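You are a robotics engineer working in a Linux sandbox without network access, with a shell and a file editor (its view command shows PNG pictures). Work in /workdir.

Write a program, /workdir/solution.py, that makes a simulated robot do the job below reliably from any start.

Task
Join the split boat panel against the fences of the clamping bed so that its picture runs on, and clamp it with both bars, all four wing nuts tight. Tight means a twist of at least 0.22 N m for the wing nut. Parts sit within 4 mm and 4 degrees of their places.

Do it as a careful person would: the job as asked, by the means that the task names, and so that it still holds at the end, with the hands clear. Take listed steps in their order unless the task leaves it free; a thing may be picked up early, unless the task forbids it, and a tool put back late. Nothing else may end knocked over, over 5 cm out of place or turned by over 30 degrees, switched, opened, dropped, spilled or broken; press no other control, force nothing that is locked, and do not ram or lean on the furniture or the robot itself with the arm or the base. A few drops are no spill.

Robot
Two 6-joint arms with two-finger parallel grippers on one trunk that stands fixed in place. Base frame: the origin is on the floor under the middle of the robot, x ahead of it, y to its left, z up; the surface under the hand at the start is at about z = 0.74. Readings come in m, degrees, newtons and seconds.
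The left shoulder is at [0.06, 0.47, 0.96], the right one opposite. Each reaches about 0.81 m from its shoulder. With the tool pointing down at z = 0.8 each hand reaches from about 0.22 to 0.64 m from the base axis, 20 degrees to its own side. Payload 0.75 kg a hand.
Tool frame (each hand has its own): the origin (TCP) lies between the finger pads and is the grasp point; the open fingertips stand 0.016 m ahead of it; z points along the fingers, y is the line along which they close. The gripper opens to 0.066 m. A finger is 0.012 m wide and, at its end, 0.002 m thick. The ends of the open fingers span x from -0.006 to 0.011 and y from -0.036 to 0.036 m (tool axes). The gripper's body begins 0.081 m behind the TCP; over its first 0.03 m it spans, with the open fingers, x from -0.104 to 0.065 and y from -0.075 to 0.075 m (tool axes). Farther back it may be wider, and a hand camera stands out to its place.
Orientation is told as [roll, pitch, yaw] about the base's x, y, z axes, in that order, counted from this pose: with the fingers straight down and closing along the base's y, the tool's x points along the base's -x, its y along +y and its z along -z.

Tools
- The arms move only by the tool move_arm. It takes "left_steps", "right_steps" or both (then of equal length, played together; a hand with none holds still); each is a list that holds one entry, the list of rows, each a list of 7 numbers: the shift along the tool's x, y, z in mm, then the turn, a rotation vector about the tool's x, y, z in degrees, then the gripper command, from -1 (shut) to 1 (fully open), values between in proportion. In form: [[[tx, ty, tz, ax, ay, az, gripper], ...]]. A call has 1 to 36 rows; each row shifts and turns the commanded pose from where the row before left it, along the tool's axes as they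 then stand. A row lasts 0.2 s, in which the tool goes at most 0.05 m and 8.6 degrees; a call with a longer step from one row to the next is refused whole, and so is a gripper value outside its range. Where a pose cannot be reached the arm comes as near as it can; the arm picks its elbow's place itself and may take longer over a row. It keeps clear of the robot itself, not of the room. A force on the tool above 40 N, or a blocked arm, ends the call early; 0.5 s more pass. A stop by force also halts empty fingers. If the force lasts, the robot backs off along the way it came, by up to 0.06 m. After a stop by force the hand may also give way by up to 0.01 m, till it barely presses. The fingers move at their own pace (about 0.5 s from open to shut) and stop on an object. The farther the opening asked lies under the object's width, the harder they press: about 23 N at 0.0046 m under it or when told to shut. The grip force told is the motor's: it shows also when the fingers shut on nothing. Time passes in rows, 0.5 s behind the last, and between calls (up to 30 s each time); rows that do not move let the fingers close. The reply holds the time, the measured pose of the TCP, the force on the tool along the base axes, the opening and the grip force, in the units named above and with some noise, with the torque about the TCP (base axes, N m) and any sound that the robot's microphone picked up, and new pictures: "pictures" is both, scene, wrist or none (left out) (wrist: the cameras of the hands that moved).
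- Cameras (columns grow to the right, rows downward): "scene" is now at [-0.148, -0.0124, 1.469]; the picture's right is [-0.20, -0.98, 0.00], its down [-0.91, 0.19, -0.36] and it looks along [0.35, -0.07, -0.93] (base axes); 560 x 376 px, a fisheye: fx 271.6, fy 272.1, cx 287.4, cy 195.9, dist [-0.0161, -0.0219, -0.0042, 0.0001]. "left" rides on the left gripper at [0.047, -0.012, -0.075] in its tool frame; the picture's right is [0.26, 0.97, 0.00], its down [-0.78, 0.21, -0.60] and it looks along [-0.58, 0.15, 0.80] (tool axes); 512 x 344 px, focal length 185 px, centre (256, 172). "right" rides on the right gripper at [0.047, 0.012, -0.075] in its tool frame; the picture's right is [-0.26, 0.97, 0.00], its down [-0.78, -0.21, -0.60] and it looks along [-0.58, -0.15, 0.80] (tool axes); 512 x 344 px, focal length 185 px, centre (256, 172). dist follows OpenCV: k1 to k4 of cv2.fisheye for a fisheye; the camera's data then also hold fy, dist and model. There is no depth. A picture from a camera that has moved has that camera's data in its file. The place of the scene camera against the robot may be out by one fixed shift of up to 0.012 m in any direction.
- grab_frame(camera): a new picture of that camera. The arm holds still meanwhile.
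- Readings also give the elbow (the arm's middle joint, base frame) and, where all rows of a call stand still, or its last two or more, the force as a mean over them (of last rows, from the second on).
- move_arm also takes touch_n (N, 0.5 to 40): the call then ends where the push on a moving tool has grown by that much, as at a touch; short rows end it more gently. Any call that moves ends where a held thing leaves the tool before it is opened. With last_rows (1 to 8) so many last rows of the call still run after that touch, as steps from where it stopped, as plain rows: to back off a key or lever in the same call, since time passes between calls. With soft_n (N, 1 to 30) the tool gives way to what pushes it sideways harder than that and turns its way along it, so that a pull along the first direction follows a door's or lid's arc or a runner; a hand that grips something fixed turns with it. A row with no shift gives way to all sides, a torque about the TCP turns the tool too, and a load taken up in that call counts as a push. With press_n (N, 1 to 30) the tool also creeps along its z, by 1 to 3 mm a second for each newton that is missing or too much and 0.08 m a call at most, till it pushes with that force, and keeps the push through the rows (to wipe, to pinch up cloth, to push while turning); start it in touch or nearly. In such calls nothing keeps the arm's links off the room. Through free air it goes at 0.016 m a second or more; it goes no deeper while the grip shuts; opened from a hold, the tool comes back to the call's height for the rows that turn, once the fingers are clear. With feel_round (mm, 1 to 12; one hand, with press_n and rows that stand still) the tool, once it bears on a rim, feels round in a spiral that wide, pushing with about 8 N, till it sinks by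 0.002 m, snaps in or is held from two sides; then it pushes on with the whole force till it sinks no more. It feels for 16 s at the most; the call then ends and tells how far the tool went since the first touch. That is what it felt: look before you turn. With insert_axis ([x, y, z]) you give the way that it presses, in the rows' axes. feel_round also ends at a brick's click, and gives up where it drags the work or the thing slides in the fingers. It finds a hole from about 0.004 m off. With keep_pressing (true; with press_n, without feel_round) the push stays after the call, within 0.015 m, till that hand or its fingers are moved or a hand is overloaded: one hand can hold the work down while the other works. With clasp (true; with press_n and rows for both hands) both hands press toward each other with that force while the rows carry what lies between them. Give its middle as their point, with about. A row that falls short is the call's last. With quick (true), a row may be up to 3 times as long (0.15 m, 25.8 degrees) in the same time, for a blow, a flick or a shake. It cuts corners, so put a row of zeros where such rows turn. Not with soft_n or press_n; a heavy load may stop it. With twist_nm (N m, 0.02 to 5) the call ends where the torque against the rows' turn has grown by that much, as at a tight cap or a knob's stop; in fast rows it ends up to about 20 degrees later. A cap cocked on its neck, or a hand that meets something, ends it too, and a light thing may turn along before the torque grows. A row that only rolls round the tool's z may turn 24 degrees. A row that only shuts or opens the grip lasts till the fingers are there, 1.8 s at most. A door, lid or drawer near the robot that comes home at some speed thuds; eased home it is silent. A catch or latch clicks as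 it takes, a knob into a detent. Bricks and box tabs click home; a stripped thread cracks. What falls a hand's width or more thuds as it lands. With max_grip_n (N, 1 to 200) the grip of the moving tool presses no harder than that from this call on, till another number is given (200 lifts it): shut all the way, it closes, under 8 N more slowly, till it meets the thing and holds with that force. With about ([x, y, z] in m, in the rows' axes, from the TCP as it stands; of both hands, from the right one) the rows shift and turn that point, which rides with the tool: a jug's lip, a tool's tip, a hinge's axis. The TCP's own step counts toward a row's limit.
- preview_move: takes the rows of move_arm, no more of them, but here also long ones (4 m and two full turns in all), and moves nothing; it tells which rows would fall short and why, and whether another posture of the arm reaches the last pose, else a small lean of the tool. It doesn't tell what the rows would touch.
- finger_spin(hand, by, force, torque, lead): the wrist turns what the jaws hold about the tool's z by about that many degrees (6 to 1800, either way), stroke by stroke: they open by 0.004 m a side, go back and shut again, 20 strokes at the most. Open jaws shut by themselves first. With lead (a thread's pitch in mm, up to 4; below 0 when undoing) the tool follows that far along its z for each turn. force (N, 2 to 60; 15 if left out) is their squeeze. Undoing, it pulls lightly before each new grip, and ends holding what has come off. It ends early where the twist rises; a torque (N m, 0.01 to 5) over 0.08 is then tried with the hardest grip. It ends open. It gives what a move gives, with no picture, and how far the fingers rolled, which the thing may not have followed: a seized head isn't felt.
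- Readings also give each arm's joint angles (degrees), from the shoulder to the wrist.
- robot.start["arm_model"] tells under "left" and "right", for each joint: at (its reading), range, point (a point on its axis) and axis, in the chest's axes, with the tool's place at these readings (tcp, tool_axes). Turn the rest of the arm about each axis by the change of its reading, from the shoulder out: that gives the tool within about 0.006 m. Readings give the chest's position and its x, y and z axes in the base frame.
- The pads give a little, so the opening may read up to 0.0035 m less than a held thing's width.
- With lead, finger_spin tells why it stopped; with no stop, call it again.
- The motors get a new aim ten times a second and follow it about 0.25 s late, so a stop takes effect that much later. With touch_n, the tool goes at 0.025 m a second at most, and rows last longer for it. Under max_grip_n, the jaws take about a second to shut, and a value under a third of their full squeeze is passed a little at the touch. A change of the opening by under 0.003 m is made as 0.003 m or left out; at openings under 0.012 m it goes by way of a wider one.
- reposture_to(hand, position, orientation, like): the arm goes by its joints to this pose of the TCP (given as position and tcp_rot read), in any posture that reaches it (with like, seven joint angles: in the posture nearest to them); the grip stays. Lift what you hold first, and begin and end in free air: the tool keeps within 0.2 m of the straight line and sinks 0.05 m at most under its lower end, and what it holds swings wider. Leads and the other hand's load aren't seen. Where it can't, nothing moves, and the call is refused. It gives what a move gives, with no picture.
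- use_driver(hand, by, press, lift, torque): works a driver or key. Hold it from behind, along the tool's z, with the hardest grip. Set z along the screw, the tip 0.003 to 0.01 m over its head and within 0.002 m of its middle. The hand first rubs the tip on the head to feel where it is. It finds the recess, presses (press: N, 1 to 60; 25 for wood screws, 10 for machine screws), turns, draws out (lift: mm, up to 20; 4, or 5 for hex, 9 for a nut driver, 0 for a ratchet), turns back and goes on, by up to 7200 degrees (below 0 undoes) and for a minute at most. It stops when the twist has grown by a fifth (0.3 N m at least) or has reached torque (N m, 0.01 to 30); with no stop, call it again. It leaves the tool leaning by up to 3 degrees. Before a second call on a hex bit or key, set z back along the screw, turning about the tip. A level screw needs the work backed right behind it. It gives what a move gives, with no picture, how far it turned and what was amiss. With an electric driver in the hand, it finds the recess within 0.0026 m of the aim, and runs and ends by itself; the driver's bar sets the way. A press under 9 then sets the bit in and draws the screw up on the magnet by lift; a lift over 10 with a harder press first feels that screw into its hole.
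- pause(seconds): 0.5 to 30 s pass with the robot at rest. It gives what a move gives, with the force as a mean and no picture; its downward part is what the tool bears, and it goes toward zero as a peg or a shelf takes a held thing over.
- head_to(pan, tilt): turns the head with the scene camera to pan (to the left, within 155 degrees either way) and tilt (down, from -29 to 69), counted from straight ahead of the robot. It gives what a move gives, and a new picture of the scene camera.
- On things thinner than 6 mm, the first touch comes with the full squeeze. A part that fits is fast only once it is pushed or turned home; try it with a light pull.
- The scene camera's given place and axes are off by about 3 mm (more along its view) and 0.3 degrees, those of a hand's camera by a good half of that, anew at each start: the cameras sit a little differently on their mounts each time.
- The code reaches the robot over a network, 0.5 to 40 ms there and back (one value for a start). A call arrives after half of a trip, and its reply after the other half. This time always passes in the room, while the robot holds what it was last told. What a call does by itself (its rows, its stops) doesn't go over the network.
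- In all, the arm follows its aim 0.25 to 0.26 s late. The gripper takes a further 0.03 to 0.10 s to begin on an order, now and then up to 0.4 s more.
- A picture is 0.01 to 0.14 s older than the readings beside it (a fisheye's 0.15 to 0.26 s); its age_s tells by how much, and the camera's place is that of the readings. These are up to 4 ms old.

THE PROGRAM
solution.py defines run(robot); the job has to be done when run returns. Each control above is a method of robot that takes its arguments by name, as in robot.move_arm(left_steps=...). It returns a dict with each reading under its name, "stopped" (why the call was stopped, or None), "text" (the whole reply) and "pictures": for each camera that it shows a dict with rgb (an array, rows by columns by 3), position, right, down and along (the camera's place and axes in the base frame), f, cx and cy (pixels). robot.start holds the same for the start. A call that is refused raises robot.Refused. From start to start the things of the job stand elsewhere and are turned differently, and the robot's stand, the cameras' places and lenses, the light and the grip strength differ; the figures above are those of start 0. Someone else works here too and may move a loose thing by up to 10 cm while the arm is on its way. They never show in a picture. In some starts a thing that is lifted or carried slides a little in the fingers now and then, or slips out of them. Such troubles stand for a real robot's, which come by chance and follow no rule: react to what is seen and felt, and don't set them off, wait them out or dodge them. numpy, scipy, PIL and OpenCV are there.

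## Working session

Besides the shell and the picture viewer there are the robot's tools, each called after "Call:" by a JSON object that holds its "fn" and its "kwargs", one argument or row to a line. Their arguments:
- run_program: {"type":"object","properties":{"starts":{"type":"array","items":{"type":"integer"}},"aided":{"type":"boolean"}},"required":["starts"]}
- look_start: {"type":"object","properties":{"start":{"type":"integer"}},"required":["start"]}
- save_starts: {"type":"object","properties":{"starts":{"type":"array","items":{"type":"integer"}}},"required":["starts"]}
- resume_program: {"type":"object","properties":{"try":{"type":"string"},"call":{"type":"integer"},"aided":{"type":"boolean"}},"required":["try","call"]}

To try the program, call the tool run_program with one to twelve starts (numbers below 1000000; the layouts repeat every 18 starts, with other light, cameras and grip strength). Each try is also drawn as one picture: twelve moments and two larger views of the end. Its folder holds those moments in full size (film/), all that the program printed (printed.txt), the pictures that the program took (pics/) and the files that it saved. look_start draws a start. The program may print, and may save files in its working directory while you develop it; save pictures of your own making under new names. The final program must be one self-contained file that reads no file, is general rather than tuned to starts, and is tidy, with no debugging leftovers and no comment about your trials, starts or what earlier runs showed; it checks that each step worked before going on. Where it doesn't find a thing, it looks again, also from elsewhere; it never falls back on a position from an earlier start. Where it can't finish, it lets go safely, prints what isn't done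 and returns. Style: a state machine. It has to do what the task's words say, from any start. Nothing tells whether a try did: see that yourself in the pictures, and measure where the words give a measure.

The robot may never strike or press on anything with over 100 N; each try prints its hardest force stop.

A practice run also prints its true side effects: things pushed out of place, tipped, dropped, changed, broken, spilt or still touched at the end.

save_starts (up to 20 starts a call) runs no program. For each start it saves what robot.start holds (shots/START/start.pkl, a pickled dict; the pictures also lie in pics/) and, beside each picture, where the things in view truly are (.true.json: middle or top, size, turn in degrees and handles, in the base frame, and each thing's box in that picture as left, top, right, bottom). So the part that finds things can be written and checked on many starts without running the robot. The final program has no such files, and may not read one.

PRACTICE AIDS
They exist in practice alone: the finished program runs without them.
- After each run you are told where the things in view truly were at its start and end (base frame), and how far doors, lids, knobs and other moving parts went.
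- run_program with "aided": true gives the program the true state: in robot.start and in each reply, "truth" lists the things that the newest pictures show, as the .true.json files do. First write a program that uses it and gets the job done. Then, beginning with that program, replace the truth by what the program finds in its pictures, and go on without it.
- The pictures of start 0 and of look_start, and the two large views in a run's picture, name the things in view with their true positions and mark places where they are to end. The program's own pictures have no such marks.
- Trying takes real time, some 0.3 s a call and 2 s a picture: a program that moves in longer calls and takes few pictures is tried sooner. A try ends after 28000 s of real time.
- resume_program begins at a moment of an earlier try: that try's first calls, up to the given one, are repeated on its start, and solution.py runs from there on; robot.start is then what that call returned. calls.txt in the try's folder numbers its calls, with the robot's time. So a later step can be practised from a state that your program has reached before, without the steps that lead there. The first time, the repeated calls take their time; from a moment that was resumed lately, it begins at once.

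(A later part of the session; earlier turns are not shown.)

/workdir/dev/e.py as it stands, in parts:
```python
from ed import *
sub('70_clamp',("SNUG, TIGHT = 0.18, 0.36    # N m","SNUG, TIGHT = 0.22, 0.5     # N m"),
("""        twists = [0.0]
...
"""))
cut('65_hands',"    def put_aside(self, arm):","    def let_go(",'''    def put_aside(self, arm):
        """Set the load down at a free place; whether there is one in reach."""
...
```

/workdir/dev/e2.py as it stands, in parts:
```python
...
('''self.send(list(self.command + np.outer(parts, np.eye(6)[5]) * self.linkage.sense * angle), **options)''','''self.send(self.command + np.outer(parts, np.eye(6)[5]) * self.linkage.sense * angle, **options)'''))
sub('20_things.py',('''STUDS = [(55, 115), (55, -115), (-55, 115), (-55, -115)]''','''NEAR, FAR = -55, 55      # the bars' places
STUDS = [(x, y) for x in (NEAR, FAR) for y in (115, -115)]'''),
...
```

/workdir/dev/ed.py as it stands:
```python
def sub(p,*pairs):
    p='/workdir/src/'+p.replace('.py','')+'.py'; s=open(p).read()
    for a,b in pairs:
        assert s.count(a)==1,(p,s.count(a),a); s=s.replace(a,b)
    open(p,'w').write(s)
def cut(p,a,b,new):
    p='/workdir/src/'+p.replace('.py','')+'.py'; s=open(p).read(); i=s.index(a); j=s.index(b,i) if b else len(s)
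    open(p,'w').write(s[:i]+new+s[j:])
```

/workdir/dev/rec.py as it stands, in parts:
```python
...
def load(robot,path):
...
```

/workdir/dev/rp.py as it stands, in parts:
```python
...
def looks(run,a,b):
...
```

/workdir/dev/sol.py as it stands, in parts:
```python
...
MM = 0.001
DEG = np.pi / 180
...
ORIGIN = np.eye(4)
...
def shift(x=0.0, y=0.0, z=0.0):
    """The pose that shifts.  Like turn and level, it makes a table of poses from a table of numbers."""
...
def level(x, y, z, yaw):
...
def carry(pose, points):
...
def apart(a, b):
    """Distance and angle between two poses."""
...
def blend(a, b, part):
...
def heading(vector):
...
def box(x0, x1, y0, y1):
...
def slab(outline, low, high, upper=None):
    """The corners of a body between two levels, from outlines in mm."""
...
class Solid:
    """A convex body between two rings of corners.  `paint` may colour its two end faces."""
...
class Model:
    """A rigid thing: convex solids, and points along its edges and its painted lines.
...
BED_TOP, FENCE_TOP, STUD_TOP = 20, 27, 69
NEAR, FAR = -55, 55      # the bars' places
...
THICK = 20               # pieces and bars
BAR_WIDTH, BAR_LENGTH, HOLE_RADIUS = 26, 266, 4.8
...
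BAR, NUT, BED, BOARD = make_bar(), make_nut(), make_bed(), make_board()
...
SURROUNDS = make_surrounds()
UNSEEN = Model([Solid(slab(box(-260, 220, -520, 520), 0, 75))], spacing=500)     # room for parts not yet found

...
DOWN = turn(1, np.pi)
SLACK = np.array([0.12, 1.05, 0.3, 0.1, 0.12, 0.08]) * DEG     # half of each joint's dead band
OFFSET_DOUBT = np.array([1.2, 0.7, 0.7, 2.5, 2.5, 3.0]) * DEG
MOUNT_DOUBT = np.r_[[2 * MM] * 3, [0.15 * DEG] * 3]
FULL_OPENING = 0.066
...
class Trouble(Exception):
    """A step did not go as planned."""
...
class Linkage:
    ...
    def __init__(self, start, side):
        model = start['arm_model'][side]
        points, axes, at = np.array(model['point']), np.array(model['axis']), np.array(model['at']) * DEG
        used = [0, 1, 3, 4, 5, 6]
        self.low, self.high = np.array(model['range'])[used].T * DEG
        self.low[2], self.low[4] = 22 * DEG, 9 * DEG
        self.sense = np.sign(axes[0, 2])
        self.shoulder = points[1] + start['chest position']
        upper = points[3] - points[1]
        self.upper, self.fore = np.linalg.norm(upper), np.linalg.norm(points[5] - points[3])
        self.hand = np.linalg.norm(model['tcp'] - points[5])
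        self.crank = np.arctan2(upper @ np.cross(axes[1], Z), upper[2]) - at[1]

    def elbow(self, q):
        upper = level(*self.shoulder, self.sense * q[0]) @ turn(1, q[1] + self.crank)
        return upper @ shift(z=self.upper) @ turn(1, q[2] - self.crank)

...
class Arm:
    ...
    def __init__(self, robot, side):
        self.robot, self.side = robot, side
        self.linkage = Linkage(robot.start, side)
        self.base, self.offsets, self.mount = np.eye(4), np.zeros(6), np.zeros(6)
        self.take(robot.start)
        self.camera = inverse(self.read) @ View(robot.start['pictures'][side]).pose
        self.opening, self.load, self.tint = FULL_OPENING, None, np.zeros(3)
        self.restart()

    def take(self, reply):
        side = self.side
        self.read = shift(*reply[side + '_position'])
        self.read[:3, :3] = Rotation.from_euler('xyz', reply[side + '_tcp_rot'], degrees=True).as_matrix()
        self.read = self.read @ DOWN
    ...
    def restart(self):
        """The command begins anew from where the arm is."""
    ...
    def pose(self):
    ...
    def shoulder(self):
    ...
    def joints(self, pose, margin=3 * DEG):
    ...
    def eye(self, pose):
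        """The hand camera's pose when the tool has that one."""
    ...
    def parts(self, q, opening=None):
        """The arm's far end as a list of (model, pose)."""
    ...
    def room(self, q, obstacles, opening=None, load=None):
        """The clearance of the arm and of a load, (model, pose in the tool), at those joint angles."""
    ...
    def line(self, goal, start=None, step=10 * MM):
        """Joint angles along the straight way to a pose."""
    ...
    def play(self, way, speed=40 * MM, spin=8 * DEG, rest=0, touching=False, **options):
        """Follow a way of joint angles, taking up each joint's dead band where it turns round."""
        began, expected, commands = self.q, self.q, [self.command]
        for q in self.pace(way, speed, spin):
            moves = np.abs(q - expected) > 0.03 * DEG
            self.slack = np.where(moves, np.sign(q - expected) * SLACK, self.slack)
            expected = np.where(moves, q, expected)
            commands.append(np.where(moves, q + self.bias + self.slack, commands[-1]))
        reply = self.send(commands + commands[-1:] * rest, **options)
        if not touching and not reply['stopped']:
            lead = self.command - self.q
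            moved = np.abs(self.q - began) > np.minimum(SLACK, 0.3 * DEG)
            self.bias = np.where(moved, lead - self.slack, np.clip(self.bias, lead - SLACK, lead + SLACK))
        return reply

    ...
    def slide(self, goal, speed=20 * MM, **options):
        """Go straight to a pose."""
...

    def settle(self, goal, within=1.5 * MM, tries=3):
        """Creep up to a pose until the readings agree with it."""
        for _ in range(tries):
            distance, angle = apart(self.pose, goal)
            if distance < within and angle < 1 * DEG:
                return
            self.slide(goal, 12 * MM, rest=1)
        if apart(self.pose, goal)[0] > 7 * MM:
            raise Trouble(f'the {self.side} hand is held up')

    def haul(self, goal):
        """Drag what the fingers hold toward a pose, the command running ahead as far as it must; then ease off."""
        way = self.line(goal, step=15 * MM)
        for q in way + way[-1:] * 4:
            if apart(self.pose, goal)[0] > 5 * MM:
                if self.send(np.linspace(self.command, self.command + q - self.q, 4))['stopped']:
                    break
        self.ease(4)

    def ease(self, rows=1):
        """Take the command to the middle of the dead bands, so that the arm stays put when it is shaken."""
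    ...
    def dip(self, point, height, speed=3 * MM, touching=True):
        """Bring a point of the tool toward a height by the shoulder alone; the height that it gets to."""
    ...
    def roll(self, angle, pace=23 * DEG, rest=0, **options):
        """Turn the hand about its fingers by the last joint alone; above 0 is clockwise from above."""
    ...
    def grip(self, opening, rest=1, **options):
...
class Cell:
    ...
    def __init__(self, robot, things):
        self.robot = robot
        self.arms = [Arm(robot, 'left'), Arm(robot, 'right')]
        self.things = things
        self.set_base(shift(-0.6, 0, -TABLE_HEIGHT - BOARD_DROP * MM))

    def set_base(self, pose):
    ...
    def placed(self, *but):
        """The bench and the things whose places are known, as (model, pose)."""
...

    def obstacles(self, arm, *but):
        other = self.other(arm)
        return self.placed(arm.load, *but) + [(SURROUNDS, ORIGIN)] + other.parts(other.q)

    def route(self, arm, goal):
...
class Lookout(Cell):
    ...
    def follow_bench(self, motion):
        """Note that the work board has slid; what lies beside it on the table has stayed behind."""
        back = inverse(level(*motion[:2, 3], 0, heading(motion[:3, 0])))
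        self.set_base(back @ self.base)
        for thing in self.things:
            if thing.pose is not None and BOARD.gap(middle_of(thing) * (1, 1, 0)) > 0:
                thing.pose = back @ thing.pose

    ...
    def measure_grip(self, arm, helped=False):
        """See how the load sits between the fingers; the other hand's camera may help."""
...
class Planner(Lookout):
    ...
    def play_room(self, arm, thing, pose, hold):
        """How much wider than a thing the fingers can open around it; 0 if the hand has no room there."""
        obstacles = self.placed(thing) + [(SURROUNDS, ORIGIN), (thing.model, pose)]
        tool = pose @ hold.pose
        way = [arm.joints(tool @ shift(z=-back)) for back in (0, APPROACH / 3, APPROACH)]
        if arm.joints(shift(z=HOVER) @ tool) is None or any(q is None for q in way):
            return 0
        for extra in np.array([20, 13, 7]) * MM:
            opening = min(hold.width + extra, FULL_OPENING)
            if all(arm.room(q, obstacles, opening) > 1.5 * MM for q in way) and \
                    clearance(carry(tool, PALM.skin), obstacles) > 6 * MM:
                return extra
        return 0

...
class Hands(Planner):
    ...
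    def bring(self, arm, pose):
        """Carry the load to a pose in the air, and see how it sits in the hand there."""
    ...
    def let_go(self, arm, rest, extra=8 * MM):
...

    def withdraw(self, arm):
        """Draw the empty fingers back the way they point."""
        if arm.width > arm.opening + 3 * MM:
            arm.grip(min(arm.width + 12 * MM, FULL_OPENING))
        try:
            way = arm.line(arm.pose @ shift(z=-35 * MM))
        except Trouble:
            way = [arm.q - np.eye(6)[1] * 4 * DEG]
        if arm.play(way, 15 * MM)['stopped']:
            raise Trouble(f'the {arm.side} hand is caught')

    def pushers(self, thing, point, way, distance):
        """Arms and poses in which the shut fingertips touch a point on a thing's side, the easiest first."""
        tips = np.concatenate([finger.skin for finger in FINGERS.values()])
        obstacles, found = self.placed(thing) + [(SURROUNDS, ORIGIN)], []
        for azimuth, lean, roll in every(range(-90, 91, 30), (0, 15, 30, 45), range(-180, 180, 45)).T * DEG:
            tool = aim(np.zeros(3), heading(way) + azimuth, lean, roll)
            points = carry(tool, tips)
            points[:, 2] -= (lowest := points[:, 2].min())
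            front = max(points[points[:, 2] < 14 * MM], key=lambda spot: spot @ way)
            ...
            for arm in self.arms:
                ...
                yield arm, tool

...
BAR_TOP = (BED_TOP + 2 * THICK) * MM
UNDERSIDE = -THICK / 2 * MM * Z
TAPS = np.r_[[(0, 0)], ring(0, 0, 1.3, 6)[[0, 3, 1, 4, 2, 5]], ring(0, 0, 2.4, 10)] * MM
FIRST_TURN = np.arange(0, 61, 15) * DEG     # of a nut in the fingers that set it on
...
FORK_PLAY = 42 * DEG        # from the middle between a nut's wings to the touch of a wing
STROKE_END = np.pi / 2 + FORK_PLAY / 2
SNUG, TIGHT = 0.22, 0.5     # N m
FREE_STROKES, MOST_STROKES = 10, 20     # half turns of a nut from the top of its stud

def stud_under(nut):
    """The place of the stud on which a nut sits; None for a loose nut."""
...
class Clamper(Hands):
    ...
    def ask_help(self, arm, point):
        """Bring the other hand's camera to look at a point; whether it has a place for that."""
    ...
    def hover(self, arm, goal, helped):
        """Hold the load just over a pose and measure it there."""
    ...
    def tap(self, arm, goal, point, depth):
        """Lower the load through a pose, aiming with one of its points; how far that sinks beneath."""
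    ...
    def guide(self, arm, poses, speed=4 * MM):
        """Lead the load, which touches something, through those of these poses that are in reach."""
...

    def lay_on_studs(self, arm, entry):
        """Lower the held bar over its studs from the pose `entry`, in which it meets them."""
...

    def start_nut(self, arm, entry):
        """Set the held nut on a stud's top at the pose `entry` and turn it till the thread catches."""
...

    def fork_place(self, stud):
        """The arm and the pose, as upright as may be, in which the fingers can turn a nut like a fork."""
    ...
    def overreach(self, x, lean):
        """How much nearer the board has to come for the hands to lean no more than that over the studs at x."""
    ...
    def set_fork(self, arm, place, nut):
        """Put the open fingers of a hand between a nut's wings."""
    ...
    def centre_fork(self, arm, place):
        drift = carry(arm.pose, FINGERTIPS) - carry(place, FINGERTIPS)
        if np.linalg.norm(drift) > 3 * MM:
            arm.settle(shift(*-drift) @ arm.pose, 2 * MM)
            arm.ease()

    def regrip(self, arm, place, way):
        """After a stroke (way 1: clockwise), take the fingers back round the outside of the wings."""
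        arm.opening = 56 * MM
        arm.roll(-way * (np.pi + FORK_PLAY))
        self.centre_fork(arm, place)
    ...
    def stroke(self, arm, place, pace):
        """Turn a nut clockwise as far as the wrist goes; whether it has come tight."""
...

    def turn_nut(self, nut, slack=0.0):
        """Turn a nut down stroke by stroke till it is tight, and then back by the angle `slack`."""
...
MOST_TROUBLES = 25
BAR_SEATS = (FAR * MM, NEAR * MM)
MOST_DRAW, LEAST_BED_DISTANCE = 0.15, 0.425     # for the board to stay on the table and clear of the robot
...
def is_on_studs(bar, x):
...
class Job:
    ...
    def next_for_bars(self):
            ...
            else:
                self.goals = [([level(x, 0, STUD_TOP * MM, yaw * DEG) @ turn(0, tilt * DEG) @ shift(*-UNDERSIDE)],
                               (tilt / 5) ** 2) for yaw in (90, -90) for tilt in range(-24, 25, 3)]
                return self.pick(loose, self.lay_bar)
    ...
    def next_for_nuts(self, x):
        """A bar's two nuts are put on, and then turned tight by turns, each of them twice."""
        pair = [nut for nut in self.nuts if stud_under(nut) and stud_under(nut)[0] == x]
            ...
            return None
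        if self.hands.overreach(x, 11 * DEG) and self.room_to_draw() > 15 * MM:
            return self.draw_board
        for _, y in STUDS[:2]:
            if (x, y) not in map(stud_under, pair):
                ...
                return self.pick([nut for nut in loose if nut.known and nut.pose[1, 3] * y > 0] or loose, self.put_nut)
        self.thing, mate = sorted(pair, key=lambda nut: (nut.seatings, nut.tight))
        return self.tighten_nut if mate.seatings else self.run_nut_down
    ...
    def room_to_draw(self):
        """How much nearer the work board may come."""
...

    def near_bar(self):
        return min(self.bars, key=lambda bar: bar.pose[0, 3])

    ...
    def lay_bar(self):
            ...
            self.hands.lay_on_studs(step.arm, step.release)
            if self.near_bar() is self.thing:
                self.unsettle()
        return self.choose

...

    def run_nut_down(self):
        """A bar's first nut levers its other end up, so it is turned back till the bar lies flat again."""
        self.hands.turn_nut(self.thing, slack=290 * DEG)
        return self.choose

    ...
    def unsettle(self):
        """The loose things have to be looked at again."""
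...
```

```bash
cd /workdir/dev; cat > /tmp/e1.py <<'EOF'
from ed import *
sub('20_things',("UNSEEN = Model(","BODY = Model([Solid(slab(box(-300, 183, -700, 700), 0, 838))], spacing=500)     # in the robot's frame\nUNSEEN = Model("))
sub('40_arm',
("SLACK = np.array([0.12, 1.05, 0.3, 0.1, 0.12, 0.08]) * DEG     # half of each joint's dead band\n",""),
("        self.low[2], self.low[4] = 22 * DEG, 9 * DEG\n","        self.low[2], self.high[2], self.low[4] = 22 * DEG, 150 * DEG, 9 * DEG\n"),
("    def elbow(self, q):\n",'''    def dead_band(self, q):
        """Half of each joint's dead band.  The shoulder's grows as the arm stretches out."""
        stretch = self.upper * np.sin(q[1] + self.crank) + self.fore * np.sin(q[1] + q[2])
        return np.array([0.12, 0.35 + 1.75 * stretch, 0.3, 0.1, 0.12, 0.08]) * DEG

    def elbow(self, q):
'''),
("np.sign(q - expected) * SLACK, self.slack)","np.sign(q - expected) * self.linkage.dead_band(q), self.slack)"),
('''            lead = self.command - self.q
            moved = np.abs(self.q - began) > np.minimum(SLACK, 0.3 * DEG)
            self.bias = np.where(moved, lead - self.slack, np.clip(self.bias, lead - SLACK, lead + SLACK))
''','''            lead, band, moved = self.command - self.q, self.linkage.dead_band(self.q), np.abs(self.q - began)
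            shown = np.where(moved > np.minimum(band, 0.3 * DEG), lead - self.slack,
                             np.clip(self.bias, lead - band, lead + band))
            self.bias = self.bias + (shown - self.bias) * (1 if moved.max() > 10 * DEG else 0.7)
'''),
('''                self.restart()
                return reply
        self.command''','''                self.restart()
                return reply
            if any('out of reach' in name for name in reply):
                self.command = self.q + self.bias + self.slack
                return {**reply, 'stopped': 'a row fell short'}
        self.command'''),
)
cut('40_arm','    def settle(','    def haul(','''    def settle(self, goal, within=1.5 * MM, tries=3):
        """Creep up to a pose until the readings agree with it; a few more tries if they are far from that."""
        for attempt in range(tries + 3):
            distance, angle = apart(self.pose, goal)
            if distance < (within if attempt < tries else 5 * MM) and (angle < 1 * DEG or attempt >= tries):
                return
            self.slide(goal, 12 * MM, rest=1)
        if apart(self.pose, goal)[0] > 8 * MM:
            raise Trouble(f'the {self.side} hand is held up')

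''')
sub('50_cell',
("        self.things = things\n","        self.things, self.table = things, ORIGIN\n"),
('''    def obstacles(self, arm, *but):
        other = self.other(arm)
        return self.placed(arm.load, *but) + [(SURROUNDS, ORIGIN)] + other.parts(other.q)
''','''    def scenery(self, *but):
        """What is placed, the table with what stands on it, and the robot's own body."""
        return self.placed(*but) + [(SURROUNDS, self.table), (BODY, self.base)]

    def obstacles(self, arm):
        other = self.other(arm)
        return self.scenery(arm.load) + other.parts(other.q)
'''))
sub('55_keep',("        self.set_base(back @ self.base)\n","        self.set_base(back @ self.base)\n        self.table = back @ self.table\n"))
sub('60_plan',("self.placed(thing) + [(SURROUNDS, ORIGIN), (thing.model, pose)]","self.scenery(thing) + [(thing.model, pose)]"))
sub('65_hands',("self.placed(thing) + [(SURROUNDS, ORIGIN)], []","self.scenery(thing), []"))
cut('65_hands','    def withdraw(','    def pushers(','''    def withdraw(self, arm):
        """Draw the empty fingers back the way they point; from close to the robot's body, up and away."""
        if arm.width > arm.opening + 3 * MM:
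            arm.grip(min(arm.width + 12 * MM, FULL_OPENING))
        try:
            way = arm.line(arm.pose @ shift(z=-35 * MM))
        except Trouble:
            way = [arm.q - np.eye(6)[1] * 4 * DEG]
        if arm.room(way[-1], [(BODY, self.base)]) > 0 and not arm.play(way, 15 * MM)['stopped']:
            return
        away = arm.joints(shift(*(Z + 0.5 * self.base[:3, 0]) * 40 * MM) @ arm.pose, 0.0)
        if away is None or arm.play([away], 48 * MM)['stopped']:
            raise Trouble(f'the {arm.side} hand is caught')

''')
cut('70_clamp','    def lay_on_studs(','    def start_nut(','''    def work_in(self, arm, helped):
        """Swing the held bar to and fro on its studs' tops; how deep they then are in its two holes."""
        for swing in np.array([2, 4, 6]) * DEG:
            for angle in (swing, -2 * swing, swing):
                arm.roll(angle, 1 * DEG)
            arm.dip(carry(arm.load.grip, UNDERSIDE), (STUD_TOP - 9) * MM)
            self.measure_grip(arm, helped)
            depths = STUD_TOP * MM - carry(arm.pose @ arm.load.grip, HOLES)[:, 2]
            if depths.min() > ENGAGED or depths.mean() < ENGAGED:
                break
        return depths

    def lay_on_studs(self, arm, entry):
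        """Lower the held bar over its studs from the pose `entry`, in which it meets them."""
        bar = arm.load
        seat = level(carry(entry, UNDERSIDE)[0], 0, BAR_TOP - THICK / 2 * MM, heading(entry[:3, 0]))
        self.bring(arm, shift(z=20 * MM) @ entry)
        helped = self.ask_help(arm, seat[:3, 3] + (0, np.sign(self.other(arm).shoulder[1]) * 0.1, 0.03))
        for miss in TAPS[:7]:
            self.hover(arm, entry, helped)
            self.tap(arm, shift(*miss) @ entry, UNDERSIDE, 6 * MM)
            if self.work_in(arm, helped).min() > ENGAGED:
                start = arm.pose @ bar.grip
                self.guide(arm, [blend(start, seat, part) for part in (0.3, 0.6, 1)])
                arm.dip(carry(bar.grip, UNDERSIDE), BAR_TOP - (THICK + 2) * MM)
                return self.let_go(arm, seat)
            self.guide(arm, [shift(z=12 * MM) @ entry])
        raise Trouble('the bar does not go over its studs')

''')
sub('70_clamp',("TAPS = np.r_","HOLES = UNDERSIDE + np.outer((-115, 115), X) * MM\nENGAGED = 4 * MM            # a stud that is this deep in a hole has found it\nTAPS = np.r_"),
("FREE_STROKES, MOST_STROKES = 10, 20 ","FREE_STROKES, MOST_STROKES = 9, 20  "),
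('''        if np.linalg.norm(drift) > 3 * MM:
            arm.settle(shift(*-drift) @ arm.pose, 2 * MM)
            arm.ease()
''','''        if np.linalg.norm(drift) > 3 * MM:
            goal = shift(*-drift) @ arm.pose
            for _ in range(3):
                arm.slide(goal, 12 * MM, rest=1)
                if apart(arm.pose, goal)[0] < 2 * MM:
                    break
            arm.ease()
'''))
cut('70_clamp','    def turn_nut(',None,'''    def turn_nut(self, nut, strokes=MOST_STROKES, slack=0.0):
        """Turn a nut down till it is tight or has had that many strokes, and then back by the angle `slack`."""
        if not (found := self.fork_place(stud_under(nut))):
            raise Trouble('neither arm can turn a wing nut')
        arm, place = found
        self.set_fork(arm, place, nut)
        while not (seated := self.stroke(arm, place, (23 if nut.strokes <= FREE_STROKES else 8) * DEG)):
            nut.strokes += 1
            if nut.strokes % MOST_STROKES == 0:
                raise Trouble('a wing nut does not come tight')
            if nut.strokes == strokes:
                break
            self.regrip(arm, place, 1)
        nut.seatings, nut.tight = nut.seatings + seated, seated and not slack
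        arm.roll(-FORK_PLAY)
        while slack > 0:
            sweep = np.clip(arm.rolled + STROKE_END - FORK_PLAY, 0, slack)
            arm.roll(-FORK_PLAY - sweep, 16 * DEG)
            slack -= sweep
            if slack > 0:
                self.regrip(arm, place, -1)
            else:
                arm.roll(FORK_PLAY)
        nut.pose = level(*nut.pose[:2, 3], BAR_TOP, heading(arm.pose[:3, 1]) + np.pi / 2)
        self.withdraw(arm)


''')
sub('90_job',("BAR_SEATS = (FAR * MM, NEAR * MM)","BAR_SEATS = (NEAR * MM, FAR * MM)"),
('''            else:
                self.goals = [([level(x, 0, STUD_TOP * MM''','''            else:
                if x > 0 and self.should_draw(FAR):
                    return self.draw_board
                self.goals = [([level(x, 0, STUD_TOP * MM'''),
("for tilt in range(-24, 25, 3)]","for tilt in range(-18, 19, 3)]"),
('''        if self.hands.overreach(x, 11 * DEG) and self.room_to_draw() > 15 * MM:
            return self.draw_board
''','''        if self.should_draw(x):
            return self.draw_board
        if len(pair) == 1 and pair[0].strokes < FREE_STROKES and not pair[0].seatings:
            self.thing = pair[0]
            return self.spin_nut
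'''),
('''    def near_bar(self):''','''    def should_draw(self, x):
        """Whether the studs at x are too far off to work on, and the board is free to come nearer."""
        in_the_way = any(bar.pose[0, 3] < BOARD.low[0] + BAR_WIDTH * MM for bar in self.bars if bar.known)
        return not in_the_way and self.room_to_draw() > 15 * MM and self.hands.overreach(x, 11 * DEG) > 0

    def near_bar(self):'''),
("        return min(self.bars, key=lambda bar: bar.pose[0, 3])","        return next(bar for bar in self.bars if is_on_studs(bar, NEAR * MM))"),
('''            if self.near_bar() is self.thing:
                self.unsettle()
''','''            self.unsettle()
'''),
('''    def run_nut_down(self):
        """A bar's first nut levers its other end up, so it is turned back till the bar lies flat again."""
        self.hands.turn_nut(self.thing, slack=290 * DEG)
''','''    def spin_nut(self):
        """A bar's first nut is run down to just over it."""
        self.hands.turn_nut(self.thing, FREE_STROKES)
        return self.choose

    def run_nut_down(self):
        """The second nut levers the bar up against the first, so it is turned back till the bar lies flat."""
        self.hands.turn_nut(self.thing, slack=75 * DEG)
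'''),
('"""A bar\'s two nuts are put on, and then turned tight by turns, each of them twice."""','"""A bar\'s two nuts are put on and run down, and then turned tight by turns, each of them twice."""'),
("key=lambda nut: (nut.seatings, nut.tight))","key=lambda nut: (nut.seatings, nut.tight, nut.strokes))"),
)
EOF
python3 /tmp/e1.py && sh build.sh; cat build.sh; cat why.py; cat /workdir/layouts.txt | cut -c1-260
```

```text
#!/bin/sh
cat /workdir/src/*.py > /workdir/dev/sol.py
from rp import *
import io,contextlib,collections
np.set_printoptions(precision=2,suppress=True,linewidth=200)
def why(job,nut):
    H=job.hands; holds=holds_of(NUT); st=H.strains(nut,[nut.pose])[:,0]
    print(P(nut.pose),'x axis',nut.pose[:3,0],'bed',H.bed_distance)
    for a,h in np.argwhere(np.isfinite(st)):
        arm,hold=H.arms[a],holds[h]; tool=nut.pose@hold.pose
        way=[arm.joints(tool@shift(z=-b)) for b in (0,APPROACH/3,APPROACH)]
        if any(q is None for q in way): print('  unreachable approach'); continue
        op=hold.width+7*MM
        print('  ',arm.side[0],'w%d lean %d strain %.1f'%(hold.width/MM,lean_of(tool)/DEG,st[a,h]),{n:round(min(arm.room(q,o,op) for q in way)/MM,1) for n,o in dict(bench=H.placed(nut),table=[(TABLE,ORIGIN)],sur=[(SURROUNDS,ORIGIN)],own=[(NUT,nut.pose)]).items()},H.play_room(arm,nut,nut.pose,hold))
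if __name__=='__main__':
  for run,n,xy in (('031_start54',573,(-7,416)),('031_start55',545,(9,325)),('031_start66',298,(-55,340)),('031_start66',298,(103,358)),('031_start63',408,(70,414)),('031_start69',241,(6,406))):
    job=at(run,n); nut=min((x for x in job.nuts if x.pose is not None),key=lambda x:np.linalg.norm(x.pose[:2,3]/MM-xy)); print(run,end=' '); why(job,nut)
--- 0 [0.3541, 0.3037, 1.0502] [0.3522, -0.0302, 0.9662] [-11.8, 68.8]
   blue work t-shirt [0.482, 0.602, 0.784]
   clamp leaflet  [0.736, 0.15, 0.873] -91.0 0 [0.74, 1.005] 
   clamp work boa [0.443, 0.055, 0.749] -90.0 0 [0.74, 0.759] 
   clamping bar   [0.318, -0.105, 0.762] -90.0 0 [0.752, 0.772] 
   clamping bar   [0.318, 0.215, 0.762] -90.0 0 [0.752, 0.772] 
   clamping bed   [0.473, 0.055, 0.786] -90.0 0 [0.752, 0.821] 
   red sail piece [0.478, 0.266, 0.762] -90.0 0 [0.752, 0.772] 
   sprig piece    [0.478, 0.352, 0.762] -90.0 0 [0.752, 0.772] 
   sun piece      [0.474, -0.245, 0.762] 92.0 0 [0.752, 0.772] 
   white sail pie [0.478, -0.15, 0.762] -90.0 0 [0.752, 0.772] 
   wing nut       [0.421, -0.339, 0.761] 8.0 90 [0.752, 0.77] 
   wing nut       [0.425, 0.469, 0.749] -86.0 90 [0.734, 0.765] 
   wing nut       [0.493, -0.329, 0.761] -166.0 90 [0.752, 0.77] 
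   wing nut       [0.594, 0.426, 0.761] 48.0 90 [0.752, 0.77] 
--- 1 [0.3712, 0.2483, 1.0064] [0.2794, -0.0786, 1.0651] [-22.7, 68.8]
   blue work t-shirt [0.482, 0.552, 0.784]
   clamp work boa [0.443, 0.005, 0.749] -90.0 0 [0.74, 0.759] 
   clamping bar   [0.31, -0.134, 0.762] 83.0 0 [0.752, 0.772] 
   clamping bar   [0.318, 0.165, 0.762] -90.0 0 [0.752, 0.772] 
   clamping bed   [0.473, 0.005, 0.786] -90.0 0 [0.752, 0.821] 
   red sail piece [0.491, 0.189, 0.762] -88.0 0 [0.752, 0.772] 
   sprig piece    [0.478, 0.302, 0.762] -90.0 0 [0.752, 0.772] 
   sun piece      [0.478, -0.283, 0.762] -90.0 0 [0.752, 0.772] 
   white sail pie [0.478, -0.2, 0.762] -90.0 0 [0.752, 0.772] 
   wing nut       [0.336, -0.33, 0.761] -153.0 90 [0.752, 0.77] 
   wing nut       [0.457, 0.386, 0.761] 77.0 90 [0.752, 0.77] 
   wing nut       [0.543, 0.39, 0.761] -70.0 90 [0.752, 0.77] 
--- 2 [0.3773, 0.2716, 1.0096] [0.3501, -0.0506, 0.9974] [21.6, 58.8]
   blue work t-shirt [0.482, 0.603, 0.784]
   clamp leaflet  [0.737, 0.006, 0.873] -90.0 0 [0.74, 1.005] 
   clamp work boa [0.443, 0.055, 0.749] -90.0 0 [0.74, 0.759] 
   clamping bar   [0.301, 0.331, 0.762] 98.0 0 [0.752, 0.772] 
   clamping bar   [0.318, -0.105, 0.762] -90.0 0 [0.752, 0.772] 
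   clamping bed   [0.473, 0.055, 0.786] -90.0 0 [0.752, 0.821] 
   red sail piece [0.478, 0.266, 0.762] -90.0 0 [0.752, 0.772] 
   sprig piece    [0.478, 0.352, 0.762] -90.0 0 [0.752, 0.772] 
   sun piece      [0.573, -0.347, 0.762] -172.0 0 [0.752, 0.772] 
   white sail pie [0.478, -0.15, 0.762] -90.0 0 [0.752, 0.772] 
   wing nut       [0.397, 0.462, 0.752] 1.0 73 [0.74, 0.764] 
   wing nut       [0.413, -0.31, 0.764] -90.0 0 [0.752, 0.776] 
   wing nut       [0.473, -0.318, 0.761] 123.0 90 [0.752, 0.77] 
--- 3 [0.3217, 0.1483, 1.018] [0.329, -0.1309, 1.0312] [9.8, 39.2]
   clamp work boa [0.493, -0.045, 0.749] -90.0 0 [0.74, 0.759] 
   clamping bar   [0.314, 0.164, 0.753] -89.0 90 [0.74, 0.766] 
   clamping bar   [0.368, -0.205, 0.762] -90.0 0 [0.752, 0.772] 
   clamping bed   [0.523, -0.045, 0.786] -90.0 0 [0.752, 0.821] 
   red sail piece [0.518, 0.179, 0.762] -84.0 0 [0.752, 0.772] 
   sprig piece    [0.528, 0.252, 0.762] -90.0 0 [0.752, 0.772] 
   sun piece      [0.528, -0.334, 0.762] -90.0 0 [0.752, 0.772] 
   white sail pie [0.528, -0.25, 0.762] -90.0 0 [0.752, 0.772] 
   wing nut       [0.391, -0.437, 0.761] 23.0 90 [0.752, 0.77] 
   wing nut       [0.455, 0.339, 0.761] -100.0 90 [0.752, 0.77] 
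   wing nut       [0.527, 0.318, 0.761] 57.0 90 [0.752, 0.77] 
   wing nut       [0.583, -0.398, 0.761] -63.0 90 [0.752, 0.77] 
--- 4 [0.322, 0.1487, 1.0473] [0.3806, -0.1736, 0.9958] [11.3, 42.4]
   clamp leaflet  [0.686, 0.038, 0.873] -83.0 0 [0.74, 1.005] 
   clamp work boa [0.393, -0.045, 0.749] -90.0 0 [0.74, 0.759] 
   clamping bar   [0.238, 0.171, 0.761] 108.0 12 [0.74, 0.782] 
   clamping bar   [0.268, -0.205, 0.762] -90.0 0 [0.752, 0.772] 
   clamping bed   [0.423, -0.045, 0.786] -90.0 0 [0.752, 0.821] 
   red sail piece [0.428, 0.166, 0.762] -90.0 0 [0.752, 0.772] 
   sprig piece    [0.428, 0.252, 0.762] -90.0 0 [0.752, 0.772] 
   sun piece      [0.407, -0.391, 0.762] -3.0 0 [0.752, 0.772] 
   white sail pie [0.428, -0.25, 0.762] -90.0 0 [0.752, 0.772] 
   wing nut       [0.297, 0.364, 0.75] -39.0 87 [0.733, 0.767] 
   wing nut       [0.329, -0.463, 0.747] -20.0 126 [0.73, 0.764] 
   wing nut       [0.483, 0.321, 0.761] 44.0 90 [0.752, 0.77] 
   wing nut       [0.504, -0.391, 0.761] 51.0 90 [0.752, 0.77] 
--- 5 [0.3465, 0.0751, 1.0295] [0.3363, -0.2489, 1.061] [8.0, 51.2]
   blue work t-shirt [0.532, 0.403, 0.784]
   clamp work boa [0.494, -0.145, 0.749] -90.0 0 [0.74, 0.759] 
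   clamping bar   [0.368, -0.305, 0.762] -90.0 0 [0.752, 0.772] 
   clamping bar   [0.368, 0.015, 0.762] -90.0 0 [0.752, 0.772] 
   clamping bed   [0.523, -0.145, 0.786] -90.0 0 [0.752, 0.821] 
   red sail piece [0.528, 0.066, 0.762] -90.0 0 [0.752, 0.772] 
   sprig piece    [0.528, 0.152, 0.762] -90.0 0 [0.752, 0.772] 
   sun piece      [0.528, -0.433, 0.762] -90.0 0 [0.752, 0.772] 
   white sail pie [0.528, -0.35, 0.762] -90.0 0 [0.752, 0.772] 
   wing nut       [0.393, 0.198, 0.761] 129.0 90 [0.752, 0.77] 
   wing nut       [0.441, -0.506, 0.761] -177.0 90 [0.752, 0.77] 
   wing nut       [0.591, 0.239, 0.761] -5.0 90 [0.752, 0.77] 
   wing nut       [0.63, -0.538, 0.761] 28.0 90 [0.752, 0.77] 
--- 6 [0.3225, 0.147, 1.0652] [0.2698, -0.1083, 1.0824] [-11.9, 32.5]
   clamp work boa [0.493, -0.045, 0.749] -90.0 0 [0.74, 0.759] 
   clamping bar   [0.333, 0.159, 0.76] 104.0 13 [0.74, 0.78] 
   clamping bar   [0.368, -0.205, 0.762] -90.0 0 [0.752, 0.772] 
   clamping bed   [0.523, -0.045, 0.786] -90.0 0 [0.752, 0.821] 
   red sail piece [0.497, 0.172, 0.762] -99.0 0 [0.752, 0.772] 
   sprig piece    [0.528, 0.252, 0.762] -90.0 0 [0.752, 0.772] 
   sun piece      [0.528, -0.334, 0.762] -90.0 0 [0.752, 0.772] 
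   white sail pie [0.528, -0.25, 0.762] -90.0 0 [0.752, 0.772] 
   wing nut       [0.43, -0.452, 0.75] -157.0 86 [0.733, 0.767] 
   wing nut       [0.468, 0.364, 0.75] -12.0 89 [0.733, 0.766] 
   wing nut       [0.531, -0.44, 0.761] -123.0 90 [0.752, 0.77] 
   wing nut       [0.571, 0.379, 0.748] 111.0 118 [0.734, 0.761] 
--- 7 [0.3477, 0.2333, 1.0446] [0.3425, -0.0885, 1.0165] [-8.9, 64.0]
   blue work t-shirt [0.532, 0.552, 0.784]
   clamp work boa [0.493, 0.005, 0.749] -90.0 0 [0.74, 0.759] 
   clamping bar   [0.314, 0.161, 0.753] 91.0 90 [0.74, 0.766] 
   clamping bar   [0.368, -0.155, 0.762] -90.0 0 [0.752, 0.772] 
   clamping bed   [0.523, 0.005, 0.786] -90.0 0 [0.752, 0.821] 
   red sail piece [0.528, 0.216, 0.762] -90.0 0 [0.752, 0.772] 
   sprig piece    [0.528, 0.302, 0.762] -90.0 0 [0.752, 0.772] 
   sun piece      [0.528, -0.283, 0.762] -90.0 0 [0.752, 0.772] 
   white sail pie [0.528, -0.2, 0.762] -90.0 0 [0.752, 0.772] 
   wing nut       [0.416, 0.399, 0.761] -48.0 90 [0.752, 0.77] 
   wing nut       [0.431, -0.379, 0.761] 111.0 90 [0.752, 0.77] 
   wing nut       [0.627, 0.359, 0.761] 106.0 90 [0.752, 0.77] 
   wing nut       [0.657, -0.371, 0.75] -149.0 89 [0.733, 0.766] 
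--- 8 [0.3315, 0.1251, 0.9989] [0.3275, -0.134, 1.0055] [3.0, 49.1]
   clamp work boa [0.493, -0.045, 0.749] -90.0 0 [0.74, 0.759] 
   clamping bar   [0.346, -0.248, 0.762] 95.0 0 [0.752, 0.772] 
   clamping bar   [0.354, 0.09, 0.762] -80.0 0 [0.752, 0.772] 
   clamping bed   [0.523, -0.045, 0.786] -90.0 0 [0.752, 0.821] 
   red sail piece [0.528, 0.166, 0.762] -90.0 0 [0.752, 0.772] 
   sprig piece    [0.528, 0.252, 0.762] -90.0 0 [0.752, 0.772] 
   sun piece      [0.632, -0.458, 0.758] 97.0 22 [0.74, 0.776] 
   white sail pie [0.528, -0.25, 0.762] -90.0 0 [0.752, 0.772] 
   wing nut       [0.406, -0.361, 0.761] 30.0 90 [0.752, 0.77] 
   wing nut       [0.604, 0.317, 0.761] 150.0 90 [0.752, 0.77] 
--- 9 [0.3333, 0.7124, 1.0666] [0.3638, -0.2063, 1.0068] [-11.0, 47.1]
   clamp work boa [0.593, -0.095, 0.749] -90.0 0 [0.74, 0.759] 
   clamping bar   [0.458, 0.042, 0.762] 78.0 0 [0.752, 0.772] 
   clamping bar   [0.468, -0.255, 0.762] -90.0 0 [0.752, 0.772] 
   clamping bed   [0.623, -0.095, 0.786] -90.0 0 [0.752, 0.821] 
   folded work t- [0.613, 0.796, 0.769] -89.0 0 [0.76, 0.779] 
   folded work t- [0.63, 0.801, 0.749] -91.0 0 [0.736, 0.762] 
   red sail piece [0.628, 0.116, 0.762] -90.0 0 [0.752, 0.772] 
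   sprig piece    [0.688, 0.23, 0.762] -84.0 0 [0.752, 0.772] 
   sun piece      [0.628, -0.384, 0.762] -90.0 0 [0.752, 0.772] 
   white sail pie [0.628, -0.3, 0.762] -90.0 0 [0.752, 0.772] 
   wing nut       [0.619, -0.452, 0.761] 36.0 90 [0.752, 0.77] 
--- 10 [0.3203, 0.1513, 1.026] [0.3283, -0.134, 1.0553] [5.8, 68.8]
   clamp work boa [0.494, -0.045, 0.749] -90.0 0 [0.74, 0.759] 
   clamping bar   [0.331, 0.156, 0.759] -97.0 18 [0.74, 0.778] 
   clamping bar   [0.368, -0.205, 0.762] -90.0 0 [0.752, 0.772] 
   clamping bed   [0.523, -0.045, 0.786] -90.0 0 [0.752, 0.821] 
   red sail piece [0.528, 0.166, 0.762] -90.0 0 [0.752, 0.772] 
   sprig piece    [0.528, 0.252, 0.762] -90.0 0 [0.752, 0.772] 
   sun piece      [0.528, -0.333, 0.762] -90.0 0 [0.752, 0.772] 
   white sail pie [0.506, -0.26, 0.762] -91.0 0 [0.752, 0.772] 
   wing nut       [0.427, 0.315, 0.761] -15.0 90 [0.752, 0.77] 
   wing nut       [0.48, -0.411, 0.761] 4.0 90 [0.752, 0.77] 
   wing nut       [0.594, 0.34, 0.761] 75.0 90 [0.752, 0.77] 
   wing nut       [0.642, -0.394, 0.761] 174.0 90 [0.752, 0.77] 
--- 11 [0.3148, 0.1635, 1.0537] [0.3482, -0.0637, 0.9666] [-7.8, 68.8]
   clamp work boa [0.543, 0.005, 0.749] -90.0 0 [0.74, 0.759] 
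   clamping bar   [0.397, 0.14, 0.762] -90.0 0 [0.752, 0.772] 
   clamping bar   [0.418, -0.155, 0.762] -90.0 0 [0.752, 0.772] 
   clamping bed   [0.573, 0.005, 0.786] -90.0 0 [0.752, 0.821] 
   red sail piece [0.596, 0.201, 0.762] 88.0 0 [0.752, 0.772] 
   sprig piece    [0.578, 0.302, 0.762] -90.0 0 [0.752, 0.772] 
   sun piece      [0.578, -0.283, 0.762] -90.0 0 [0.752, 0.772] 
   white sail pie [0.569, -0.204, 0.762] 85.0 0 [0.752, 0.772] 
   wing nut       [0.542, 0.381, 0.761] 115.0 90 [0.752, 0.77] 
   wing nut       [0.548, -0.364, 0.761] -38.0 90 [0.752, 0.77] 
   wing nut       [0.613, 0.389, 0.761] 138.0 90 [0.752, 0.77] 
--- 12 [0.3371, 0.1065, 1.0045] [0.3575, -0.2172, 1.064] [-26.5, 65.8]
   blue work t-shirt [0.482, 0.452, 0.784]
   clamp leaflet  [0.72, -0.131, 0.873] -92.0 0 [0.74, 1.005] 
   clamp work boa [0.443, -0.095, 0.749] -90.0 0 [0.74, 0.759] 
   clamping bar   [0.267, -0.314, 0.753] -90.0 90 [0.74, 0.766] 
   clamping bar   [0.318, 0.065, 0.762] -90.0 0 [0.752, 0.772] 
   clamping bed   [0.473, -0.095, 0.786] -90.0 0 [0.752, 0.821] 
   red sail piece [0.478, 0.116, 0.762] -90.0 0 [0.752, 0.772] 
   sprig piece    [0.583, 0.195, 0.762] 80.0 0 [0.752, 0.772] 
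   sun piece      [0.478, -0.383, 0.762] -90.0 0 [0.752, 0.772] 
   white sail pie [0.444, -0.309, 0.762] -99.0 0 [0.752, 0.772] 
   wing nut       [0.431, 0.242, 0.761] 72.0 90 [0.752, 0.77] 
   wing nut       [0.451, -0.502, 0.75] 158.0 87 [0.733, 0.767] 
   wing nut       [0.532, -0.477, 0.761] -128.0 90 [0.752, 0.77] 
   wing nut       [0.589, 0.27, 0.761] 126.0 90 [0.752, 0.77] 
--- 13 [0.3419, 0.0916, 1.0019] [0.3039, -0.1829, 1.0911] [1.4, 29.2]
   blue work t-shirt [0.532, 0.402, 0.784]
   clamp work boa [0.493, -0.145, 0.749] -90.0 0 [0.74, 0.759] 
   clamping bar   [0.368, -0.305, 0.762] -90.0 0 [0.752, 0.772] 
   clamping bar   [0.368, 0.015, 0.762] -90.0 0 [0.752, 0.772] 
   clamping bed   [0.523, -0.145, 0.786] -90.0 0 [0.752, 0.821] 
   red sail piece [0.493, 0.075, 0.762] 82.0 0 [0.752, 0.772] 
   sprig piece    [0.528, 0.152, 0.762] -90.0 0 [0.752, 0.772] 
   sun piece      [0.528, -0.433, 0.762] -90.0 0 [0.752, 0.772] 
   white sail pie [0.528, -0.35, 0.762] -90.0 0 [0.752, 0.772] 
   wing nut       [0.445, -0.558, 0.749] -85.0 90 [0.731, 0.767] 
   wing nut       [0.499, 0.219, 0.761] -108.0 90 [0.752, 0.77] 
   wing nut       [0.617, 0.224, 0.761] -106.0 90 [0.752, 0.77] 
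--- 14 [0.3853, 0.1612, 0.9671] [0.3957, -0.1329, 0.9667] [-14.1, 36.8]
   blue work t-shirt [0.532, 0.502, 0.784]
   clamp leaflet  [0.799, -0.091, 0.873] -82.0 0 [0.74, 1.005] 
   clamp work boa [0.493, -0.045, 0.749] -90.0 0 [0.74, 0.759] 
   clamping bar   [0.314, 0.175, 0.753] 90.0 90 [0.74, 0.766] 
   clamping bar   [0.339, -0.253, 0.761] 76.0 15 [0.74, 0.782] 
   clamping bed   [0.523, -0.045, 0.786] -90.0 0 [0.752, 0.821] 
   red sail piece [0.537, 0.146, 0.762] -91.0 0 [0.752, 0.772] 
   sprig piece    [0.535, 0.222, 0.762] 93.0 0 [0.752, 0.772] 
   sun piece      [0.528, -0.333, 0.762] -90.0 0 [0.752, 0.772] 
   white sail pie [0.528, -0.25, 0.762] -90.0 0 [0.752, 0.772] 
   wing nut       [0.415, 0.347, 0.761] -48.0 90 [0.752, 0.77] 
   wing nut       [0.463, -0.41, 0.764] -90.0 0 [0.752, 0.776] 
   wing nut       [0.514, -0.437, 0.761] 21.0 90 [0.752, 0.77] 
   wing nut       [0.531, 0.338, 0.761] 101.0 90 [0.752, 0.77] 
--- 15 [0.2854, 0.0531, 1.0579] [0.4356, -0.3335, 1.0535] [10.1, 59.4]
   clamp leaflet  [0.742, -0.125, 0.873] -82.0 0 [0.74, 1.005] 
   clamp work boa [0.443, -0.145, 0.749] -90.0 0 [0.74, 0.759] 
   clamping bar   [0.318, -0.305, 0.762] -90.0 0 [0.752, 0.772] 
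   clamping bar   [0.319, 0.087, 0.762] 91.0 0 [0.752, 0.772] 
   clamping bed   [0.473, -0.145, 0.786] -90.0 0 [0.752, 0.821] 
   red sail piece [0.478, 0.066, 0.762] -90.0 0 [0.752, 0.772] 
   sprig piece    [0.576, 0.172, 0.762] -108.0 0 [0.752, 0.772] 
   sun piece      [0.585, -0.505, 0.762] 4.0 0 [0.752, 0.772] 
   white sail pie [0.421, -0.395, 0.762] 23.0 0 [0.752, 0.772] 
   wing nut       [0.401, 0.218, 0.761] -31.0 90 [0.752, 0.77] 
   wing nut       [0.412, -0.535, 0.761] -179.0 90 [0.752, 0.77] 
   wing nut       [0.532, -0.367, 0.761] 41.0 90 [0.752, 0.77] 
--- 16 [0.3295, 0.1313, 1.0158] [0.3091, -0.1739, 1.0974] [-4.7, 54.0]
   blue work t-shirt [0.532, 0.453, 0.784]
   clamp work boa [0.494, -0.095, 0.749] -90.0 0 [0.74, 0.759] 
   clamping bar   [0.317, -0.235, 0.753] 89.0 90 [0.74, 0.766] 
   clamping bar   [0.368, 0.065, 0.762] -90.0 0 [0.752, 0.772] 
   clamping bed   [0.523, -0.095, 0.786] -90.0 0 [0.752, 0.821] 
   red sail piece [0.528, 0.116, 0.762] -90.0 0 [0.752, 0.772] 
   sprig piece    [0.528, 0.202, 0.762] -90.0 0 [0.752, 0.772] 
   sun piece      [0.58, -0.4, 0.762] 90.0 0 [0.752, 0.772] 
   white sail pie [0.517, -0.331, 0.762] -85.0 0 [0.752, 0.772] 
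   wing nut       [0.41, -0.445, 0.761] 54.0 90 [0.752, 0.77] 
   wing nut       [0.487, 0.278, 0.761] -157.0 90 [0.752, 0.77] 
   wing nut       [0.546, 0.329, 0.749] -35.0 90 [0.74, 0.758] 
--- 17 [0.2793, 0.0793, 1.0525] [0.3483, -0.2317, 1.0747] [-28.9, 57.9]
   clamp work boa [0.494, -0.145, 0.749] -90.0 0 [0.74, 0.759] 
   clamping bar   [0.327, 0.041, 0.758] 98.0 15 [0.74, 0.776] 
   clamping bar   [0.368, -0.305, 0.762] -90.0 0 [0.752, 0.772] 
   clamping bed   [0.523, -0.145, 0.786] -90.0 0 [0.752, 0.821] 
   red sail piece [0.541, 0.066, 0.762] 83.0 0 [0.752, 0.772] 
   sprig piece    [0.528, 0.152, 0.762] -90.0 0 [0.752, 0.772] 
   sun piece      [0.528, -0.433, 0.762] -90.0 0 [0.752, 0.772] 
   white sail pie [0.528, -0.35, 0.762] -90.0 0 [0.752, 0.772] 
   wing nut       [0.407, 0.231, 0.761] 55.0 90 [0.752, 0.77] 
   wing nut       [0.489, -0.493, 0.761] -104.0 90 [0.752, 0.77] 
   wing nut       [0.615, 0.272, 0.748] 147.0 118 [0.734, 0.761] Traceback (most recent call last):
  File "/tmp/e1.py", line 1, in <module>
    from ed import *
ModuleNotFoundError: No module named 'ed'
```

```bash
cd /workdir/dev; PYTHONPATH=. python3 /tmp/e1.py && sh build.sh && python3 -c "import sol"; ls /workdir/shots | sort -n | tr '\n' ' '; ls /workdir/runs/031_start54/ | head -20; python3 - <<'EOF'
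import json,glob
for f in sorted(glob.glob('/workdir/shots/*/pics/*.true.json'))+sorted(glob.glob('/workdir/shots/*/*.true.json')):
    t=json.load(open(f)); t=t['things'] if isinstance(t,dict) else t
    for x in t:
        if 'blue work' in x['name']: print(f,x); break
    else: continue
    break
EOF
```

```text
0 1 2 3 4 5 6 7 8 9 10 11 12 13 14 15 16 17 55 57 59 61 68 c100.ck
c109.ck
c125.ck
c135.ck
c151.ck
c161.ck
c179.ck
c191.ck
c197.ck
c206.ck
c210.ck
c235.ck
c238.ck
c243.ck
c249.ck
c253.ck
c295.ck
c298.ck
c300.ck
c304.ck
/workdir/shots/0/pics/000_left.true.json {'name': 'blue work t-shirt', 'centre': [0.482, 0.602, 0.784], 'corners': [[0.397, 0.703, 0.742], [0.419, 0.527, 0.801], [0.572, 0.531, 0.743], [0.547, 0.75, 0.747]], 'top_z': 0.884, 'own_corners': [[0.576, 0.61, 0.744], [0.472, 0.583, 0.742], [0.563, 0.731, 0.752], [0.551, 0.543, 0.741]], 'lies_open': 0.12, 'neck': [0.372, 0.634, 0.744], 'box': [304, 138, 410, 223]}
```

```bash
cd /workdir/dev; python3 - <<'EOF'
import json,glob
from rp import *
for s in (0,1,2,5,7,12,13,14,16,55,57,59,61,68):
    for f in sorted(glob.glob('/workdir/shots/%d/pics/*.true.json'%s)):
        t=json.load(open(f)); t=t['things'] if isinstance(t,dict) else t
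        x=[x for x in t if 'blue work' in x['name']]; b=[x for x in t if x['name']=='clamping bed']
        if x and b:
            o=np.r_[b[0]['centre'][:2],.752]; print(s,((np.array(x[0]['centre'])-o)/MM).round(),x[0]['top_z'],((np.array(x[0]['corners'])-o)/MM).round().astype(int).tolist()); break
print(looks('031_start54',20,70),looks('031_start54',560,600))
EOF
```

```text
0 [  9. 547.  32.] 0.884 [[-76, 648, -10], [-54, 472, 49], [99, 476, -9], [74, 695, -5]]
1 [  9. 547.  32.] 0.884 [[-76, 648, -10], [-54, 472, 49], [99, 476, -9], [74, 695, -5]]
2 [  9. 548.  32.] 0.884 [[-76, 648, -10], [-54, 472, 49], [99, 476, -9], [73, 695, -5]]
5 [  9. 548.  32.] 0.884 [[-76, 648, -10], [-54, 472, 49], [99, 477, -9], [74, 695, -5]]
7 [  9. 547.  32.] 0.884 [[-76, 648, -10], [-54, 472, 49], [99, 476, -9], [74, 695, -5]]
12 [  9. 547.  32.] 0.884 [[-76, 648, -10], [-54, 472, 49], [99, 476, -9], [74, 695, -5]]
13 [  9. 547.  32.] 0.884 [[-76, 648, -10], [-54, 472, 49], [99, 476, -9], [74, 695, -5]]
14 [  9. 547.  32.] 0.884 [[-76, 648, -10], [-54, 472, 49], [99, 476, -9], [74, 695, -5]]
16 [  9. 548.  32.] 0.884 [[-76, 648, -10], [-54, 472, 49], [99, 477, -9], [74, 695, -5]]
55 [  9. 548.  32.] 0.884 [[-76, 648, -10], [-54, 472, 49], [99, 476, -9], [73, 695, -5]]
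59 [  9. 547.  32.] 0.884 [[-76, 648, -10], [-54, 472, 49], [99, 476, -9], [74, 695, -5]]
61 [  9. 547.  32.] 0.884 [[-76, 648, -10], [-54, 472, 49], [99, 476, -9], [74, 695, -5]]
68 [  9. 547.  32.] 0.884 [[-76, 648, -10], [-54, 472, 49], [99, 476, -9], [74, 695, -5]]
[21, 24, 27, 29, 31, 33, 35, 37, 39, 41, 44, 46, 48, 50, 53, 55, 57, 59, 61, 67] [569, 571, 573, 575, 577, 579, 581, 583, 585, 587, 589, 591, 593, 595, 597, 599]
```

```bash
cd /workdir/dev; cat pv.py | head -20; python3 pv.py 031_start54 48 50 569 571
```

```text
# python3 pv.py RUN n1 n2 ... : montage of the pictures taken at these calls (a-b: all in the range)
import sys; from rp import *
run=sys.argv[1]; r=Replay(run); ns=[]
for a in sys.argv[2:]:
    ns+=[n for n in sorted(r.files) if int(a.split('-')[0])<=n<=int(a.split('-')[-1])]
ims=[]
for n in ns:
    im=cv2.imread(r.files[n])[::-1,::-1].copy(); cv2.putText(im,'%d %s'%(n,r.files[n].split('_')[-1][0]),(4,18),0,.6,(0,255,255),2); ims.append(im)
c=2 if len(ims)<=4 else 3
while len(ims)%c: ims.append(ims[0]*0)
cv2.imwrite('/workdir/v/a.png',np.vstack([np.hstack(ims[i:i+c]) for i in range(0,len(ims),c)])); print(ns)
[48, 50, 569, 571]
```

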